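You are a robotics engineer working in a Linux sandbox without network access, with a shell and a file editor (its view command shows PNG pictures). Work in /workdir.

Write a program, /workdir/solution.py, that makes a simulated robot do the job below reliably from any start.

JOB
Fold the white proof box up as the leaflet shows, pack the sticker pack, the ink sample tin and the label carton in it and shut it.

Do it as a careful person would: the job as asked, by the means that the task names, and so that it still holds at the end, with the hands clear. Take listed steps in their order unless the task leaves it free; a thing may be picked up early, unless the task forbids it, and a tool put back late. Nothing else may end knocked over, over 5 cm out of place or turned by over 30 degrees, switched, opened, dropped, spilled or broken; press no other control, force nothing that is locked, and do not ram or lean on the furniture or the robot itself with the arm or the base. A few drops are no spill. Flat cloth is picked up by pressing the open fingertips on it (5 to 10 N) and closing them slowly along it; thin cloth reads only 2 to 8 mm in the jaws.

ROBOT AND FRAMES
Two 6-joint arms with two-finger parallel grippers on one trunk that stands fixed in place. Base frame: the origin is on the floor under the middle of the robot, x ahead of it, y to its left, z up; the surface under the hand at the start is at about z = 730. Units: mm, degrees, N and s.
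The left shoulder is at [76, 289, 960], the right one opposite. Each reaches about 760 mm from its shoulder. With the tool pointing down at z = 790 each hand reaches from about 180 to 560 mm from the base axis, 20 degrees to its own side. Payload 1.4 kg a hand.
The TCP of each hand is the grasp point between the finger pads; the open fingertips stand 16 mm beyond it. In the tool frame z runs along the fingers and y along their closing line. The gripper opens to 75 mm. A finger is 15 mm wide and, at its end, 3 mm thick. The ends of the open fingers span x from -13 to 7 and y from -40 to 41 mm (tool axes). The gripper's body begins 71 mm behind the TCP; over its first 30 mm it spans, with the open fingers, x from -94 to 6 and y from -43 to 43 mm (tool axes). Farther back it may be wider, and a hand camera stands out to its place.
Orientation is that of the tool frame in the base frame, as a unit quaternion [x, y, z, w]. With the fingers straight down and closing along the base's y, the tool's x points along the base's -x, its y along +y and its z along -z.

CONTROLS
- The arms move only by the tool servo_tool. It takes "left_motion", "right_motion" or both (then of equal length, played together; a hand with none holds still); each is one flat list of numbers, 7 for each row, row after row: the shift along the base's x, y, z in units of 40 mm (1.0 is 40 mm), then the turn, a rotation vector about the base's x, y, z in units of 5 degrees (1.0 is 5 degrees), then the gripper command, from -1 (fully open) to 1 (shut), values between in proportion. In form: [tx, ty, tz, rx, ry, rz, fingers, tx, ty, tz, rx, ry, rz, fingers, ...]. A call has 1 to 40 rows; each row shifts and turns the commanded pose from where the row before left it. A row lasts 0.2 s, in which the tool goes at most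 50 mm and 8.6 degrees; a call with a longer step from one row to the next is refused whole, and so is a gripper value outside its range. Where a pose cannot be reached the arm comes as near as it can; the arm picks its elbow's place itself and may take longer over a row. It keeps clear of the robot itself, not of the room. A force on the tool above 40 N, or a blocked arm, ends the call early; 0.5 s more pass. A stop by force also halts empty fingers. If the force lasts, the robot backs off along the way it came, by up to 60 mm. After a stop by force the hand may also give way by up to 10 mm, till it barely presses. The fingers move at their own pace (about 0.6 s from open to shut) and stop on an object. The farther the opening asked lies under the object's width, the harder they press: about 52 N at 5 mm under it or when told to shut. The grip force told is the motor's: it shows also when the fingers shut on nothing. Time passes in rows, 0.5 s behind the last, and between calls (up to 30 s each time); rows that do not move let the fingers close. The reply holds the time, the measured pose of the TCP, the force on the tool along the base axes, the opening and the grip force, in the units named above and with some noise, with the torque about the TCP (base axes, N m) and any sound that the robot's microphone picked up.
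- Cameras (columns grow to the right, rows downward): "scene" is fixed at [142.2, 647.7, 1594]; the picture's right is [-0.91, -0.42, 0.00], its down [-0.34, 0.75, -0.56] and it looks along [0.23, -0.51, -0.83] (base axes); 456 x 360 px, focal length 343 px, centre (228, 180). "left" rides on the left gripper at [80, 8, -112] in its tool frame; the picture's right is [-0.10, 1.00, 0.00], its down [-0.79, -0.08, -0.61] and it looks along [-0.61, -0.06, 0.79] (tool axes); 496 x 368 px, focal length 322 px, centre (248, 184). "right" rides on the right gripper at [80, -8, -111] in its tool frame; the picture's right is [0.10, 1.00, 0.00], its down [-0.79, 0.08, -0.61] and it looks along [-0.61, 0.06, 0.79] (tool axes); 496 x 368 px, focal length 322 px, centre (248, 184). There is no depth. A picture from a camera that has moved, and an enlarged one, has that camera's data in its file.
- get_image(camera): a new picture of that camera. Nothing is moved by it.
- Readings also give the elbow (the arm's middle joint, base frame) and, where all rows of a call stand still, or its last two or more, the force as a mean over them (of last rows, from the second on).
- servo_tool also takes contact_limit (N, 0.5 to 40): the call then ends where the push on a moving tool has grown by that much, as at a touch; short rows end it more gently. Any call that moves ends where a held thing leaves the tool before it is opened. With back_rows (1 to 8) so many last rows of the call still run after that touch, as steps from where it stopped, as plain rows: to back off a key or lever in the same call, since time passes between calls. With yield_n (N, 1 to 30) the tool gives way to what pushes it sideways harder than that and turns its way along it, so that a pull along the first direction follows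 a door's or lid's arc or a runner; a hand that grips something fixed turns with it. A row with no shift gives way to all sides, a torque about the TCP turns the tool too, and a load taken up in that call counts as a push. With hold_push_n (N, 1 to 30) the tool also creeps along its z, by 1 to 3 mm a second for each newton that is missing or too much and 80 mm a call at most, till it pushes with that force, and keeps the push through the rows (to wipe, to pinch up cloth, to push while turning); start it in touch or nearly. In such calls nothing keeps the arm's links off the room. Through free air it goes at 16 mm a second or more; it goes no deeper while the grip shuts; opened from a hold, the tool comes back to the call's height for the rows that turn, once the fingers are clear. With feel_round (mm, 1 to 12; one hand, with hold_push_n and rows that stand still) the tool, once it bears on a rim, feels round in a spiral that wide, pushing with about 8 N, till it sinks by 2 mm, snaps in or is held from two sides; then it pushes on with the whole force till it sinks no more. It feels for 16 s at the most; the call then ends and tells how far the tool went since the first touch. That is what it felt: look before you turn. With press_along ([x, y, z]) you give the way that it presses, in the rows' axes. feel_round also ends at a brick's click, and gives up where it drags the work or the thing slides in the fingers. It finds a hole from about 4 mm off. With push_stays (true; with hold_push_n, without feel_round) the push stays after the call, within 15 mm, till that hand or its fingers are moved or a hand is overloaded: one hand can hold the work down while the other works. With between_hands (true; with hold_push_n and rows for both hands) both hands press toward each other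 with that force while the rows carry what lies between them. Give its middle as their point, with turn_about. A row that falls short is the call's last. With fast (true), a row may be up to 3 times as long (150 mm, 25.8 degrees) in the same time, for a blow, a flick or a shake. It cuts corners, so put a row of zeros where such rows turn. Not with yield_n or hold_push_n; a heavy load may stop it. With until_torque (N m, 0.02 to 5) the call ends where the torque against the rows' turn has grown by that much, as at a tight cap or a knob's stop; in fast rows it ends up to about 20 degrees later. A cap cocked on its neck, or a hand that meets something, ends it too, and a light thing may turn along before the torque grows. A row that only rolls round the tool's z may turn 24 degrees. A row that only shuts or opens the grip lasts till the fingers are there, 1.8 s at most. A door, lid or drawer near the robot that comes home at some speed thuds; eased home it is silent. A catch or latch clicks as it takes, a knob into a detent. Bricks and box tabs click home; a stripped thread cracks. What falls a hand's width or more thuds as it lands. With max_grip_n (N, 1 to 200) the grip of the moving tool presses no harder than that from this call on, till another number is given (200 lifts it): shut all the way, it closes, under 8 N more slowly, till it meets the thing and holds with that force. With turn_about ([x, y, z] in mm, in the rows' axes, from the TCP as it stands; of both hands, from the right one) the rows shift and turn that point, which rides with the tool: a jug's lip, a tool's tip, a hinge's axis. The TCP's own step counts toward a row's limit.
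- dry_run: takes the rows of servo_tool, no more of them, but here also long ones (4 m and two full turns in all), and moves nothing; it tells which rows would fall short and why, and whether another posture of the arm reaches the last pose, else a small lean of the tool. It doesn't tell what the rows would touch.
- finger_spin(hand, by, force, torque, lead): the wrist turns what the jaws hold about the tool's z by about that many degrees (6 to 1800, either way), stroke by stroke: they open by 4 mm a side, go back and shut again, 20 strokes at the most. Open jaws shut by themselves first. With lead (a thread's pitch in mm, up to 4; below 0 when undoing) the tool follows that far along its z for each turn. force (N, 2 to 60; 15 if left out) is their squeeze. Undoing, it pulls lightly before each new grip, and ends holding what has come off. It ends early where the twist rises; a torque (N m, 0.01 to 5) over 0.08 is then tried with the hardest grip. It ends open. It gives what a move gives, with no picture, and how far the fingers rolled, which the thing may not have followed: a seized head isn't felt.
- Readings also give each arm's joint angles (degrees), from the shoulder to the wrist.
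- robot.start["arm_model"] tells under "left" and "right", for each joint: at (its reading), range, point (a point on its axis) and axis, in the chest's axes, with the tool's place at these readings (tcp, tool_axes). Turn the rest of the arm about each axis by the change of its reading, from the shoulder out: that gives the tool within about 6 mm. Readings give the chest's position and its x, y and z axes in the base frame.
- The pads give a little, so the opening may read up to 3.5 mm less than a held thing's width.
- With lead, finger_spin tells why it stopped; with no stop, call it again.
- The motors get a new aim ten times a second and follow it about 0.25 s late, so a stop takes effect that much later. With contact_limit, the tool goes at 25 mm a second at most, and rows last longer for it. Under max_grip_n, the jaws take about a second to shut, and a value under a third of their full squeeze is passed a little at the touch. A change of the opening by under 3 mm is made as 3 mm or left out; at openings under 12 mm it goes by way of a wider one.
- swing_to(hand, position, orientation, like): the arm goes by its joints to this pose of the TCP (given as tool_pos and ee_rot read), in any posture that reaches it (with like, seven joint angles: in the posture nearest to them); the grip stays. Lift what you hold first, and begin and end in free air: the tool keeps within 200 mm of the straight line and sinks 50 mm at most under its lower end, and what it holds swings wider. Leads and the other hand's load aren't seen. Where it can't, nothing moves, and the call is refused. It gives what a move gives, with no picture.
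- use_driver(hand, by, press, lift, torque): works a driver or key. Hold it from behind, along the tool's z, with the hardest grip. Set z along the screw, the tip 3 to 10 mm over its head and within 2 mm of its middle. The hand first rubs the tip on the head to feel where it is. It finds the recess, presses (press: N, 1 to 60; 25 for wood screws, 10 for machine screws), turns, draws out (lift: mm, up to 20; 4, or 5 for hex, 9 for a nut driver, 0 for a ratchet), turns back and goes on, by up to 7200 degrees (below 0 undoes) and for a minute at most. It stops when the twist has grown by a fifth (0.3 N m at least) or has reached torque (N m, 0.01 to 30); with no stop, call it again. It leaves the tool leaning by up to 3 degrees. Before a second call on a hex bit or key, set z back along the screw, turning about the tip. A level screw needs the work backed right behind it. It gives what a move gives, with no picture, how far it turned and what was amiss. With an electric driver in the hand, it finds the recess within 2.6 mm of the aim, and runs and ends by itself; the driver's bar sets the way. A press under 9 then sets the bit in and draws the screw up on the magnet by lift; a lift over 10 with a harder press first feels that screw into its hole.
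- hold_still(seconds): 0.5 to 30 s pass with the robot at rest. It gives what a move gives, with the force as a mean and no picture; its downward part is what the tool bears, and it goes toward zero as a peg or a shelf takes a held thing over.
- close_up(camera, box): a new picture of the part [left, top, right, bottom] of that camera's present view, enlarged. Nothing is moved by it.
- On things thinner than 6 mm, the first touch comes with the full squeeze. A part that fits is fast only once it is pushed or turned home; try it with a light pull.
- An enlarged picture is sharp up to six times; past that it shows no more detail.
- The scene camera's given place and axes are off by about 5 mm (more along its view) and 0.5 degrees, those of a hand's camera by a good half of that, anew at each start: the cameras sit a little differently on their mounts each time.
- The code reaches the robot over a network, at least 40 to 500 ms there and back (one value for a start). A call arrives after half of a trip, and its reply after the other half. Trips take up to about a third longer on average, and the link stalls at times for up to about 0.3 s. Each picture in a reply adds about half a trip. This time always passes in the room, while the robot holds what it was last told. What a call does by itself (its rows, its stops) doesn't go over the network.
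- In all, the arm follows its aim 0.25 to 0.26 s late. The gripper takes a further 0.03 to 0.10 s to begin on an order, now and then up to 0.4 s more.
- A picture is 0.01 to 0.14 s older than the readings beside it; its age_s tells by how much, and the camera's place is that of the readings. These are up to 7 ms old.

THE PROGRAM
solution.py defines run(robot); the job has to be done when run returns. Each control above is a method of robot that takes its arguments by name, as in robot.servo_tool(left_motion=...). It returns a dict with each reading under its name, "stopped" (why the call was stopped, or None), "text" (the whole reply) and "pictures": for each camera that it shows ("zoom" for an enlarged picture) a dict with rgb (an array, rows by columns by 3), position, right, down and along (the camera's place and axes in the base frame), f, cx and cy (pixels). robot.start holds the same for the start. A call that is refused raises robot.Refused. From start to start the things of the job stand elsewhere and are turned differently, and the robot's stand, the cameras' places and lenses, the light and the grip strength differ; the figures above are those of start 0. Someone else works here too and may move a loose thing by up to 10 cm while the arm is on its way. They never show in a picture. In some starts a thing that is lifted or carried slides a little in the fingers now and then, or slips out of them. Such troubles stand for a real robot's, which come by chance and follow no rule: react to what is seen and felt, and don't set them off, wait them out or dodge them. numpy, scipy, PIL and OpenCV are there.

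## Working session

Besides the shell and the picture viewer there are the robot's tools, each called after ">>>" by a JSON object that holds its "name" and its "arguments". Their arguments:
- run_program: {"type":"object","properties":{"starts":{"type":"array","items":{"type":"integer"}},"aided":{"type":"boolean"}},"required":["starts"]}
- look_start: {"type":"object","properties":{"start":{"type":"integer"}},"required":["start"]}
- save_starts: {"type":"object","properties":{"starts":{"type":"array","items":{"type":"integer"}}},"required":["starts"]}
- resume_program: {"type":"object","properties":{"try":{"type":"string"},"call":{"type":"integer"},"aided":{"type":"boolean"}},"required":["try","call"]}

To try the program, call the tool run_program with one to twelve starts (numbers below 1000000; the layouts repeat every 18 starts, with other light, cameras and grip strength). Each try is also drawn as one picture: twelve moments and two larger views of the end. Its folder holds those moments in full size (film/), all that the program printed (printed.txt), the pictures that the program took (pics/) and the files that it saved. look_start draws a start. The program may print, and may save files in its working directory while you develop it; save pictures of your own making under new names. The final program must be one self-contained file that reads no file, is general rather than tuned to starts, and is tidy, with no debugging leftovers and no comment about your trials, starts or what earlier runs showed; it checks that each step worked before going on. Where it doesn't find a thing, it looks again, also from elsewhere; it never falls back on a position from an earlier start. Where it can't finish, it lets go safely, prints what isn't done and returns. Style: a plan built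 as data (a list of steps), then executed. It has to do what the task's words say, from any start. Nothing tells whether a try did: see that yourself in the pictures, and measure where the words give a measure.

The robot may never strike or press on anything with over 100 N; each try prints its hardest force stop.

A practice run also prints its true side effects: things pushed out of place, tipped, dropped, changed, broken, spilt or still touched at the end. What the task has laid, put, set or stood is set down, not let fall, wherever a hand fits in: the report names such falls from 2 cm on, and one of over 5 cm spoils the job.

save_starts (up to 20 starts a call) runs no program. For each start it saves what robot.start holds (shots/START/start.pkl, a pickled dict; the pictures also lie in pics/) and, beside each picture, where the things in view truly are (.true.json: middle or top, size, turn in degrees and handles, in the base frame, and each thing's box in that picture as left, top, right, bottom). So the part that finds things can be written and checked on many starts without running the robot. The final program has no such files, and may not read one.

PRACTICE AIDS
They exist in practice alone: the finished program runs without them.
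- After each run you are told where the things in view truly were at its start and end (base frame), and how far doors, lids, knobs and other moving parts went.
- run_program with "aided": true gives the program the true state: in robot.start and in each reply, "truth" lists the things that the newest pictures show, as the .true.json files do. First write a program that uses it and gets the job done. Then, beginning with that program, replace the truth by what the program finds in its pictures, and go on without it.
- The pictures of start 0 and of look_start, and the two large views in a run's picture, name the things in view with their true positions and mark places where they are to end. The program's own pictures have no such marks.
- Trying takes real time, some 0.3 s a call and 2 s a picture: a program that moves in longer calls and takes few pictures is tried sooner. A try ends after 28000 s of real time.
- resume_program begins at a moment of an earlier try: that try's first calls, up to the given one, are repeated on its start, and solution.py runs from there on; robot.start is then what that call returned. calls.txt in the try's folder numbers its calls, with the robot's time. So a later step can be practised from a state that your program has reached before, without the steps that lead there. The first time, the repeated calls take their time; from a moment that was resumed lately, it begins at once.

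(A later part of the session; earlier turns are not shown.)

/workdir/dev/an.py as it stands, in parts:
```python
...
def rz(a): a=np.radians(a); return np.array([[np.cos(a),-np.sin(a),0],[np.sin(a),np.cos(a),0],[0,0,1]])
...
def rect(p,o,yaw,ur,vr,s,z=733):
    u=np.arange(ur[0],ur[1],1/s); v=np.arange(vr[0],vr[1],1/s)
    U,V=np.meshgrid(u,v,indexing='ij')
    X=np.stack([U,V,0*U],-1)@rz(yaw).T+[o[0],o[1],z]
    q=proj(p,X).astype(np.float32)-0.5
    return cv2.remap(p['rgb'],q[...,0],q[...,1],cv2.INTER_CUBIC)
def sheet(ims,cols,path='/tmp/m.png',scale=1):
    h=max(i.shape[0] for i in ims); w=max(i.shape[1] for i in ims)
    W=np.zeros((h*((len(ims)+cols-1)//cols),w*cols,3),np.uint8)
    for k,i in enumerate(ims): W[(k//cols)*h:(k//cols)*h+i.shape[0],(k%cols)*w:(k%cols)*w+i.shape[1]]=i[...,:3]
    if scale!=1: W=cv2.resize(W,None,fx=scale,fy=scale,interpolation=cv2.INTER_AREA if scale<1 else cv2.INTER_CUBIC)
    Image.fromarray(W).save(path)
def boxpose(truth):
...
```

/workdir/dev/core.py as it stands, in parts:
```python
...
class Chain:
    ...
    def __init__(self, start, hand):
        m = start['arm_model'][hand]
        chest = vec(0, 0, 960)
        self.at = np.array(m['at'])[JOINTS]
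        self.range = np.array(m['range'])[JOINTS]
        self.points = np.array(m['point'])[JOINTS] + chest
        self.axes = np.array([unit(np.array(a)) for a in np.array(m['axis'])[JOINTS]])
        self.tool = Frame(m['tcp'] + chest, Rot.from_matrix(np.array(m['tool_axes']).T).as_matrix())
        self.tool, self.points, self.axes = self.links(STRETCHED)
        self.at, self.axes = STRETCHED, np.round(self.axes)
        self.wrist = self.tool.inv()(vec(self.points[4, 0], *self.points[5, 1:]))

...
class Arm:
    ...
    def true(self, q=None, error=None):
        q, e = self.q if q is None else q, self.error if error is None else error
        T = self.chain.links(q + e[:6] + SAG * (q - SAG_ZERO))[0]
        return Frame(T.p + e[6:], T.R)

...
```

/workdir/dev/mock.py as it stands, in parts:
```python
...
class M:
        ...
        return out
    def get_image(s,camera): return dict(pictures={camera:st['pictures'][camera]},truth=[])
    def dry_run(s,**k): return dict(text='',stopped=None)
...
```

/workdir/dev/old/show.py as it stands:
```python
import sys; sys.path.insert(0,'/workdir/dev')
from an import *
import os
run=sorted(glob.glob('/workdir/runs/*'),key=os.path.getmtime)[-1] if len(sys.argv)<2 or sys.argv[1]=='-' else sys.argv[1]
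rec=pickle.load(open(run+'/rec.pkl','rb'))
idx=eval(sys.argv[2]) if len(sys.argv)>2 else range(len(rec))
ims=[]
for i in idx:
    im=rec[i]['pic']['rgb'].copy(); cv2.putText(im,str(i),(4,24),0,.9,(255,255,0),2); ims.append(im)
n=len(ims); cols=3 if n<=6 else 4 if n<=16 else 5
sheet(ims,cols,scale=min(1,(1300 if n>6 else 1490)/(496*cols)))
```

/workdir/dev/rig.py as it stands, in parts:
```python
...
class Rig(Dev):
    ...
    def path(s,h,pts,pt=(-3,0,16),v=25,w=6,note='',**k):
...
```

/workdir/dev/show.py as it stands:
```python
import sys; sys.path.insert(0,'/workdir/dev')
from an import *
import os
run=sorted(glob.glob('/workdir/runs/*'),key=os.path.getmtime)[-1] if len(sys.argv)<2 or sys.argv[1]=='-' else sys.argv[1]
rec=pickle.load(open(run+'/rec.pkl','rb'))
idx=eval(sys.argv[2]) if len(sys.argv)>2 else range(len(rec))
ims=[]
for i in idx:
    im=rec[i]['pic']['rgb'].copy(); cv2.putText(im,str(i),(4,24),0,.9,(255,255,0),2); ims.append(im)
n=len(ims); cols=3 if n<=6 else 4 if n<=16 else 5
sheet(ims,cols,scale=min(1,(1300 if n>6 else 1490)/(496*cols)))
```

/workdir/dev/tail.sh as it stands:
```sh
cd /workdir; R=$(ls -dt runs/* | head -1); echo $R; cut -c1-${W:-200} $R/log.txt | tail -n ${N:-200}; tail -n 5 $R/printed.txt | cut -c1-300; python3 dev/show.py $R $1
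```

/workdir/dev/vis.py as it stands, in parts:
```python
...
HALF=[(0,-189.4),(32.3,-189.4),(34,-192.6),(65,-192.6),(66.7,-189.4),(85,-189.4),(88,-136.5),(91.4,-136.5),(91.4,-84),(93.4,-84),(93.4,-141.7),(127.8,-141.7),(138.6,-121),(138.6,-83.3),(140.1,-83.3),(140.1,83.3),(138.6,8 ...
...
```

>>> {"name": "resume_program", "arguments": {"try": "039_start13", "call": 48, "aided": true}}

```text
start 13: the program ran to its end; ended at 383 s after 97 calls; force stops 1, the hardest at 40 N; side effects: proof box is still touched; proof box left side is still touched; proof box left front ear is still touched; picture: runs/040_start13/film.png
truly, at the start (base frame, mm): white proof box middle [362.0, 59.0, 731.0], turned -11.0 degrees; sticker pack middle [306.0, -268.0, 749.0], turned -82.0 degrees; white proof box inside top [362.0, 61.0, 733.0], turned -11.0 degrees; ink sample tin middle [394.0, -265.0, 753.0], turned -85.0 degrees; label carton middle [483.0, -249.0, 752.0], turned -89.0 degrees; white proof box left side middle [247.0, 81.0, 731.0], turned to 0.0 degrees (shut 90.0, open 0.0); proofs board middle [398.0, -260.0, 737.0], turned -85.0 degrees; white proof box left front ear middle [226.0, -29.0, 731.0], turned to -0.0 degrees (shut 90.0, open 0.0); white proof box front wall middle [340.0, -51.0, 731.0], turned to -0.0 degrees (shut 90.0, open 0.0); white proof box inner wall middle [330.0, -106.0, 731.0], turned to -0.0 degrees (shut 90.0, open 0.0); white proof box wall top middle [335.0, -79.0, 731.0], turned to -0.0 degrees (shut 90.0, open 0.0); white proof box left back ear middle [269.0, 190.0, 731.0], turned to 0.0 degrees (shut 90.0, open 0.0); white proof box back wall middle [383.0, 169.0, 731.0], turned to -0.0 degrees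 (shut 90.0, open 0.0); white proof box right side middle [476.0, 37.0, 731.0], turned to 0.0 degrees (shut 90.0, open 0.0); white proof box right front ear middle [455.0, -74.0, 731.0], turned to -0.0 degrees (shut 90.0, open 0.0); white proof box right back ear middle [497.0, 146.0, 731.0], turned to 0.0 degrees (shut 90.0, open 0.0)
truly, at the end (base frame, mm): white proof box middle [412.0, 61.0, 731.0], turned -5.0 degrees; white proof box inside top [412.0, 63.0, 733.0], turned -5.0 degrees; ink sample tin middle [394.0, -265.0, 753.0], turned -85.0 degrees; label carton middle [483.0, -249.0, 752.0], turned -89.0 degrees; white proof box left front ear middle [319.0, -44.0, 755.0], turned to -1.8 degrees (shut 90.0, open 0.0); white proof box left side middle [330.0, 68.0, 755.0], turned to 112.0 degrees (shut 90.0, open 0.0); white proof box back wall middle [421.0, 172.0, 732.0], turned to 0.0 degrees (shut 90.0, open 0.0); white proof box right side middle [508.0, 53.0, 756.0], turned to 78.9 degrees (shut 90.0, open 0.0); white proof box front wall middle [402.0, -50.0, 732.0], turned to 0.0 degrees (shut 90.0, open 0.0); white proof box wall top middle [399.0, -78.0, 733.0], turned to 21.2 degrees (shut 90.0, open 0.0); white proof box inner wall middle [399.0, -88.0, 758.0], turned to 53.9 degrees (shut 90.0, open 0.0); white proof box left back ear middle [340.0, 179.0, 754.0], turned to 1.6 degrees (shut 90.0, open 0.0); white proof box right back ear middle [513.0, 164.0, 757.0], turned to 7.7 degrees (shut 90.0, open 0.0); white proof box right front ear middle [498.0, -59.0, 756.0], turned to -0.1 degrees (shut 90.0, open 0.0); white proof box lid middle [430.0, 278.0, 732.0], turned to -0.0 degrees (shut 90.0, open 0.0); white proof box left lid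 wing middle [325.0, 291.0, 732.0], turned to 0.1 degrees (shut 90.0, open 0.0)
truly, parts that move: white proof box left side turns from 90 (shut) to 0 (open) degrees: 0 at the start, 0 to 139.5 on the way, 112 at the end; white proof box left front ear turns from 90 (shut) to 0 (open) degrees: -0 at the start, -10.2 to -0 on the way, -1.8 at the end; white proof box front wall turns from 90 (shut) to 0 (open) degrees: -0 at the start, -0.1 to 0.3 on the way, 0 at the end; white proof box inner wall turns from 90 (shut) to 0 (open) degrees: -0 at the start, -0.2 to 101 on the way, 53.9 at the end; white proof box wall top turns from 90 (shut) to 0 (open) degrees: -0 at the start, -0.5 to 47 on the way, 21.2 at the end; white proof box left back ear turns from 90 (shut) to 0 (open) degrees: 0 at the start, -12.5 to 2.4 on the way, 1.6 at the end; white proof box back wall turns from 90 (shut) to 0 (open) degrees: -0 at the start, -1.1 to 0.4 on the way, 0 at the end; white proof box right side turns from 90 (shut) to 0 (open) degrees: 0 at the start, 0 to 133.6 on the way, 78.9 at the end
```

```bash
cd /workdir; W=250 sh dev/tail.sh | grep -v zoom
```

```text
runs/040_start13
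   choose 4.6 left (0, 30, 1)
    pinch [  2.6 -10.2  -7. ] w 48.0 sq 8.7 F [ 1.7 -2.  31. ] M [-22.  17.   4.]
    top [-7.6 -8.9 -0.9] w 34.2 sq 0.1 F [ 3.5  1.4 26.1] M [-97.  48.   4.]
  pic0 top [394.5  57.1 -12.6] tilt 0 LS=92 RS=79 LBE=-12
    pinch [ 6.1 -9.3 -6.6] w 45.4 sq 5.9 F [ 1.6 -2.5 30.2] M [ -0.  22. -26.]
    top [-5.4 -8.8 -0.4] w 33.3 sq 0.0 F [ 3.7  1.3 26.3] M [-93.  52.  -5.]
  pic1 top [391.7  58.1 -12.2] tilt 0 LS=94 RS=79 LBE=-11
    pinch [ 7.5 -9.7 -6.1] w 45.8 sq 0.8 F [ 3.5 -2.5 27.8] M [ -3.  58. -15.]
    top [-3.1 -9.  -0.2] w 33.9 sq 0.1 F [ 3.8  0.  26.6] M [-70.  45.   6.]
  pic2 top [390.2  59.5 -11.6] tilt 0 LS=94 RS=79 LBE=-8
    pinch [10.2 -9.9 -6.9] w 36.5 sq 2.4 F [ 1.6 -4.4 29.5] M [  2.  30. -25.]
    shut [ -0.7 -11.   -2. ] w 23.0 sq 25.3 F [ 4.6  2.3 31.2] M [-255.   19.   11.]
  pic3 top [406.   72.2  -2.6] tilt 2 LS=140 RS=65 LID=2 LFE=-10 LBE=-7 RBE=-6
  pic4 done [404.4  66.2  -3.3] tilt 0 LS=83 RS=65 LFE=-1 RBE=-1
== call 70 
   choose 12 right (180, -15)
   choose 12 left (120, 0)
  pic5 top [408.   54.7  -4.5] tilt 0 LS=137 RS=65 LFE=-3 LBE=-3 RBE=-1?
  pic6 done [414.1  57.2  -6.8] tilt 0 LS=83 RS=65 LFE=-1 LBE=2 RBE=-1?
   choose 12 left (180, 10)
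  pic7 top [413.2  56.1  -6.5] tilt 0 LS=83 RS=106 BW=-1 LFE=-1 LBE=2 RBE=8
  pic8 done [409.8  57.7  -5.1] tilt 0 LS=83 RS=79 BW=-1 LID=1 LFE=-1 LBE=2? RBE=8
  pic9 scene [409.8  57.7  -5.1] tilt 0 LS=83 RS=79 BW=-1 LID=1 LFE=-1 LBE=2? RBE=8
== call 101 
   choose 12 left (-15, 20, -1)
    pinch [-11.3 -22.1  -0.4] w 62.4 sq 11.2 F [ 3.8  1.  20.9] M [-3. 55.  3.]
    top [ -7.  -21.   -0.6] w 38.7 sq 0.1 F [ 2.8  1.8 10. ] M [-1. -5.  7.]
  pic10 top [409.5  57.5  -5.3] tilt 0 LS=83 RS=79 BW=-1 LID=1? LFE=-1 LBE=2 RBE=8
    pinch [ -4.9 -21.2   0.9] w 55.7 sq 12.2 F [ 1.2 -0.3 19.6] M [-1. 51. -5.]
    top [ -2.1 -21.5  -1.2] w 38.1 sq 0.0 F [ 1.3  0.1 13. ] M [-5.  4. -2.]
  pic11 top [409.8  58.3  -5.3] tilt 0 LS=83 RS=79 LID=1? LFE=-1 LBE=2 RBE=8
    pinch [ -1.1 -21.4   0.6] w 50.6 sq 13.9 F [ 3.6 -0.1 20.1] M [ 9. 48. -2.]
    top [  0.  -21.2  -0.5] w 40.3 sq 0.1 F [ 2.7  0.5 11.9] M [ 1. -4. -5.]
  pic12 top [409.9  59.7  -5.2] tilt 0 LS=83 RS=79 IW=12 LID=1? LFE=-1 LBE=2 RBE=8
    pinch [  1.  -21.4   0.9] w 45.8 sq 14.4 F [ 0.9 -0.  19.7] M [ 12.  40. -23.]
    top [ -0.4 -20.7   0.1] w 43.2 sq 8.7 F [ 1.2 -0.7 15.3] M [ 1. 22.  2.]
  pic13 top [409.9  59.7  -5.2] tilt 0 LS=83 RS=79 WT=5 IW=59 LID=1? LFE=-1 LBE=2 RBE=8
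    pinch [  0.9 -20.5   1.2] w 40.0 sq 4.6 F [ 1.8  1.1 20.6] M [ 1. 17.  3.]
    shut [ -1.4 -21.1   1.1] w 2.6 sq 26.6 F [ 3.5 -0.8 17.6] M [23. 19.  3.]
  pic14 top [411.   59.1  -5.7] tilt 0 LS=83 RS=79 WT=47 IW=101 LID=1? LFE=-1 LBE=2 RBE=8
  pic15 done [411.   60.4  -5.1] tilt 0 LS=83 RS=79 WT=22 IW=59 LID=1? LFE=-1 LBE=2 RBE=8
== call 130 
   choose 12 left (0, -30)
   choose 4.2 right (255, 0)
  !! 133 None right hand out of reach, approached as far as the arm can: row 24 (row 24: the arm would meet the robot's body; short by 5.0 mm and 0.0 degrees)
  !! 138 None right hand out of reach, approached as far as the arm can: row 2 (row 2: the arm would meet the other arm; short by 6.0 mm and 1.0 degrees)
  !! 139 None right hand out of reach, approached as far as the arm can: row 1 (row 1: the arm would meet the other arm; short by 21.0 mm and 4.0 degrees)
  !! 140 None right hand out of reach, approached as far as the arm can: row 1 (row 1: the arm would meet the other arm; short by 21.0 mm and 4.0 degrees)
  pic16 top [411.3  61.   -4.9] tilt 0 LS=112 RS=79 WT=21 IW=54 LFE=-2 LBE=2 RBE=8
  !! 143 None right hand out of reach, approached as far as the arm can: row 1 (row 1: the arm would meet the other arm; short by 25.0 mm and 6.0 degrees)
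  pic17 done [411.6  61.   -4.9] tilt 0 LS=112 RS=79 WT=21 IW=54 LFE=-2 LBE=2 RBE=8
   choose 10.1 right (15, 30)
  !! 145 None right hand out of reach, approached as far as the arm can: row 1 (row 1: the arm would meet the other arm; short by 46.0 mm and 4.0 degrees)
^^^^^^
  File "/workdir/dev/ops.py", line 73, in travel
    self.settle(arm, T, tolerance)
    ~~~~~~~~~~~^^^^^^^^^^^^^^^^^^^
  File "/workdir/dev/ops.py", line 65, in settle
    self.move(arm, Way(T, rows=2), free=True)
    ~~~~~~~~~^^^^^^^^^^^^^^^^^^^^^^^^^^^^^^^^
  File "/workdir/dev/ops.py", line 56, in move
    return self.play((arm, ways), **options)
           ~~~~~~~~~^^^^^^^^^^^^^^^^^^^^^^^^
  File "/workdir/dev/ops.py", line 35, in play
    rows = {arm.hand: arm.rows(ways) for arm, ways in parts}
                      ~~~~~~~~^^^^^^
  File "/workdir/dev/core.py", line 178, in rows
    raise Trouble(f'the {self.hand} hand does not reach')
core.Trouble: the right hand does not reach
```

```bash
cd /workdir; python3 dev/show.py - "[0,3,5,7,9,15]"
```

```text
(no output)
```

View /tmp/m.png

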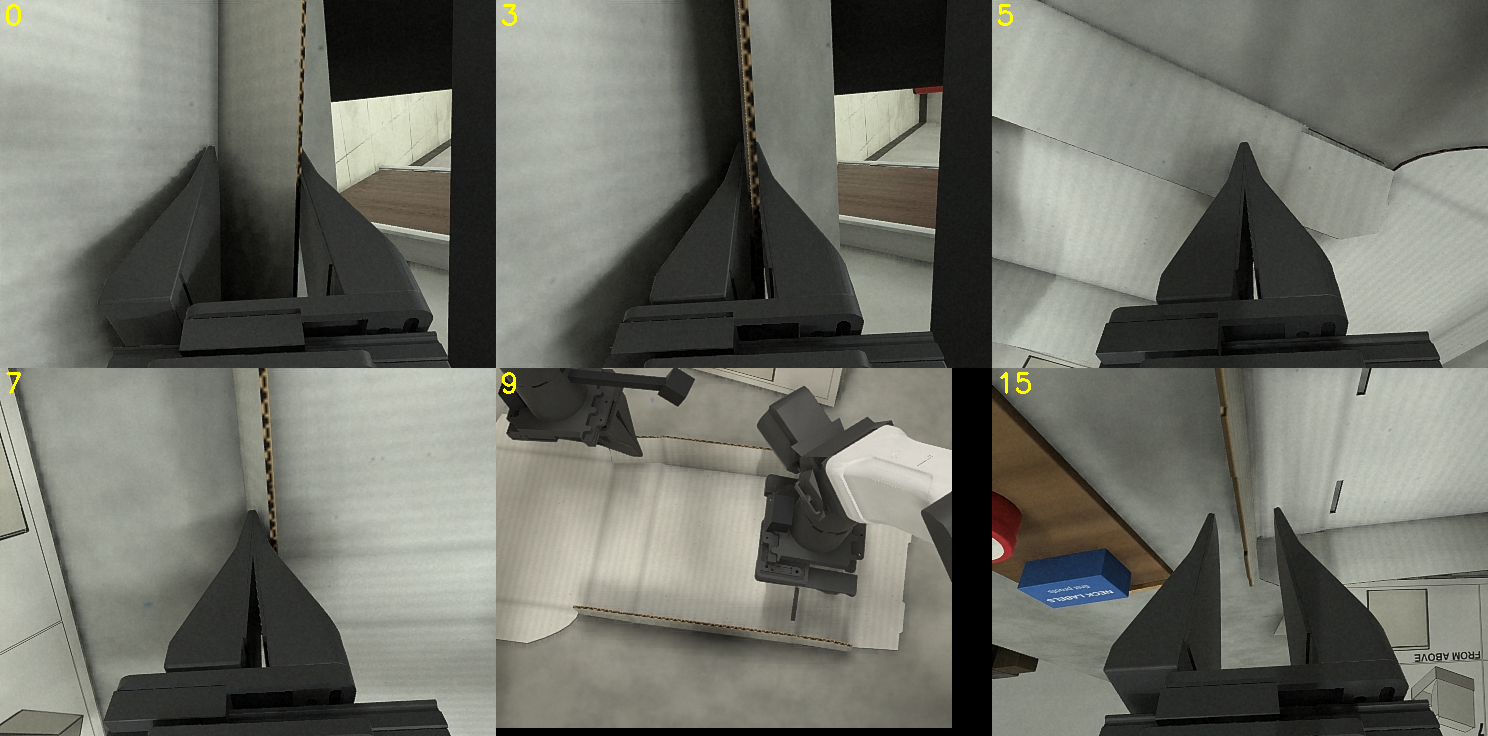

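```bash
cd /workdir; cat > /tmp/lay.py <<'E'
import sys; sys.path.insert(0,'/workdir/dev')
from an import *
from vis import HALF
ims=[]; s=.26
for n in range(18):
    st=pickle.load(open(f'shots/{n}/start.pkl','rb')); p=st['pictures']['scene']; p={k:np.array(v) for k,v in p.items()}
    im=rect(p,(0,0),0,(50,950),(-520,720),s,730)[::-1,::-1].copy()
    px=lambda x,y:(int((720-y)*s),int((950-x)*s))
    th={}
    for c in ['scene','left','right']:
        for t in json.load(open(f'shots/{n}/pics/000_{c}.true.json'))['things']: th[t['name']]=t
    o,yaw=boxpose(list(th.values()))
    P=np.array(HALF+[(-a,b) for a,b in HALF[::-1]]); P=np.c_[P,0*P[:,0]]@rz(yaw).T+o
    cv2.polylines(im,[np.array([px(*a[:2]) for a in P])],True,(255,0,0),1)
    b=th.get('proofs board')
    if b:
        Q=np.array([(-70,-140,0),(70,-140,0),(70,140,0),(-70,140,0)])@rz(b['yaw']).T+b['centre']; cv2.polylines(im,[np.array([px(*a[:2]) for a in Q])],True,(255,255,0),1)
    for x in (200,300,400): cv2.line(im,px(x,720),px(x,680),(0,255,0)); cv2.line(im,px(x,-520),px(x,-480),(0,255,0))
    cv2.circle(im,px(400,100),2,(0,0,255),-1)
    cv2.putText(im,str(n),(4,20),0,.7,(255,255,0),2); ims.append(im)
sheet(ims,5)
print(st['arm_model']['left']['range'])
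E
python3 /tmp/lay.py
```

```text
[[-148.0, 173.0], [-88.0, 118.0], [0.0, 0.0], [2.0, 175.0], [-88.0, 88.0], [2.0, 178.0], [-118.0, 118.0]]
```

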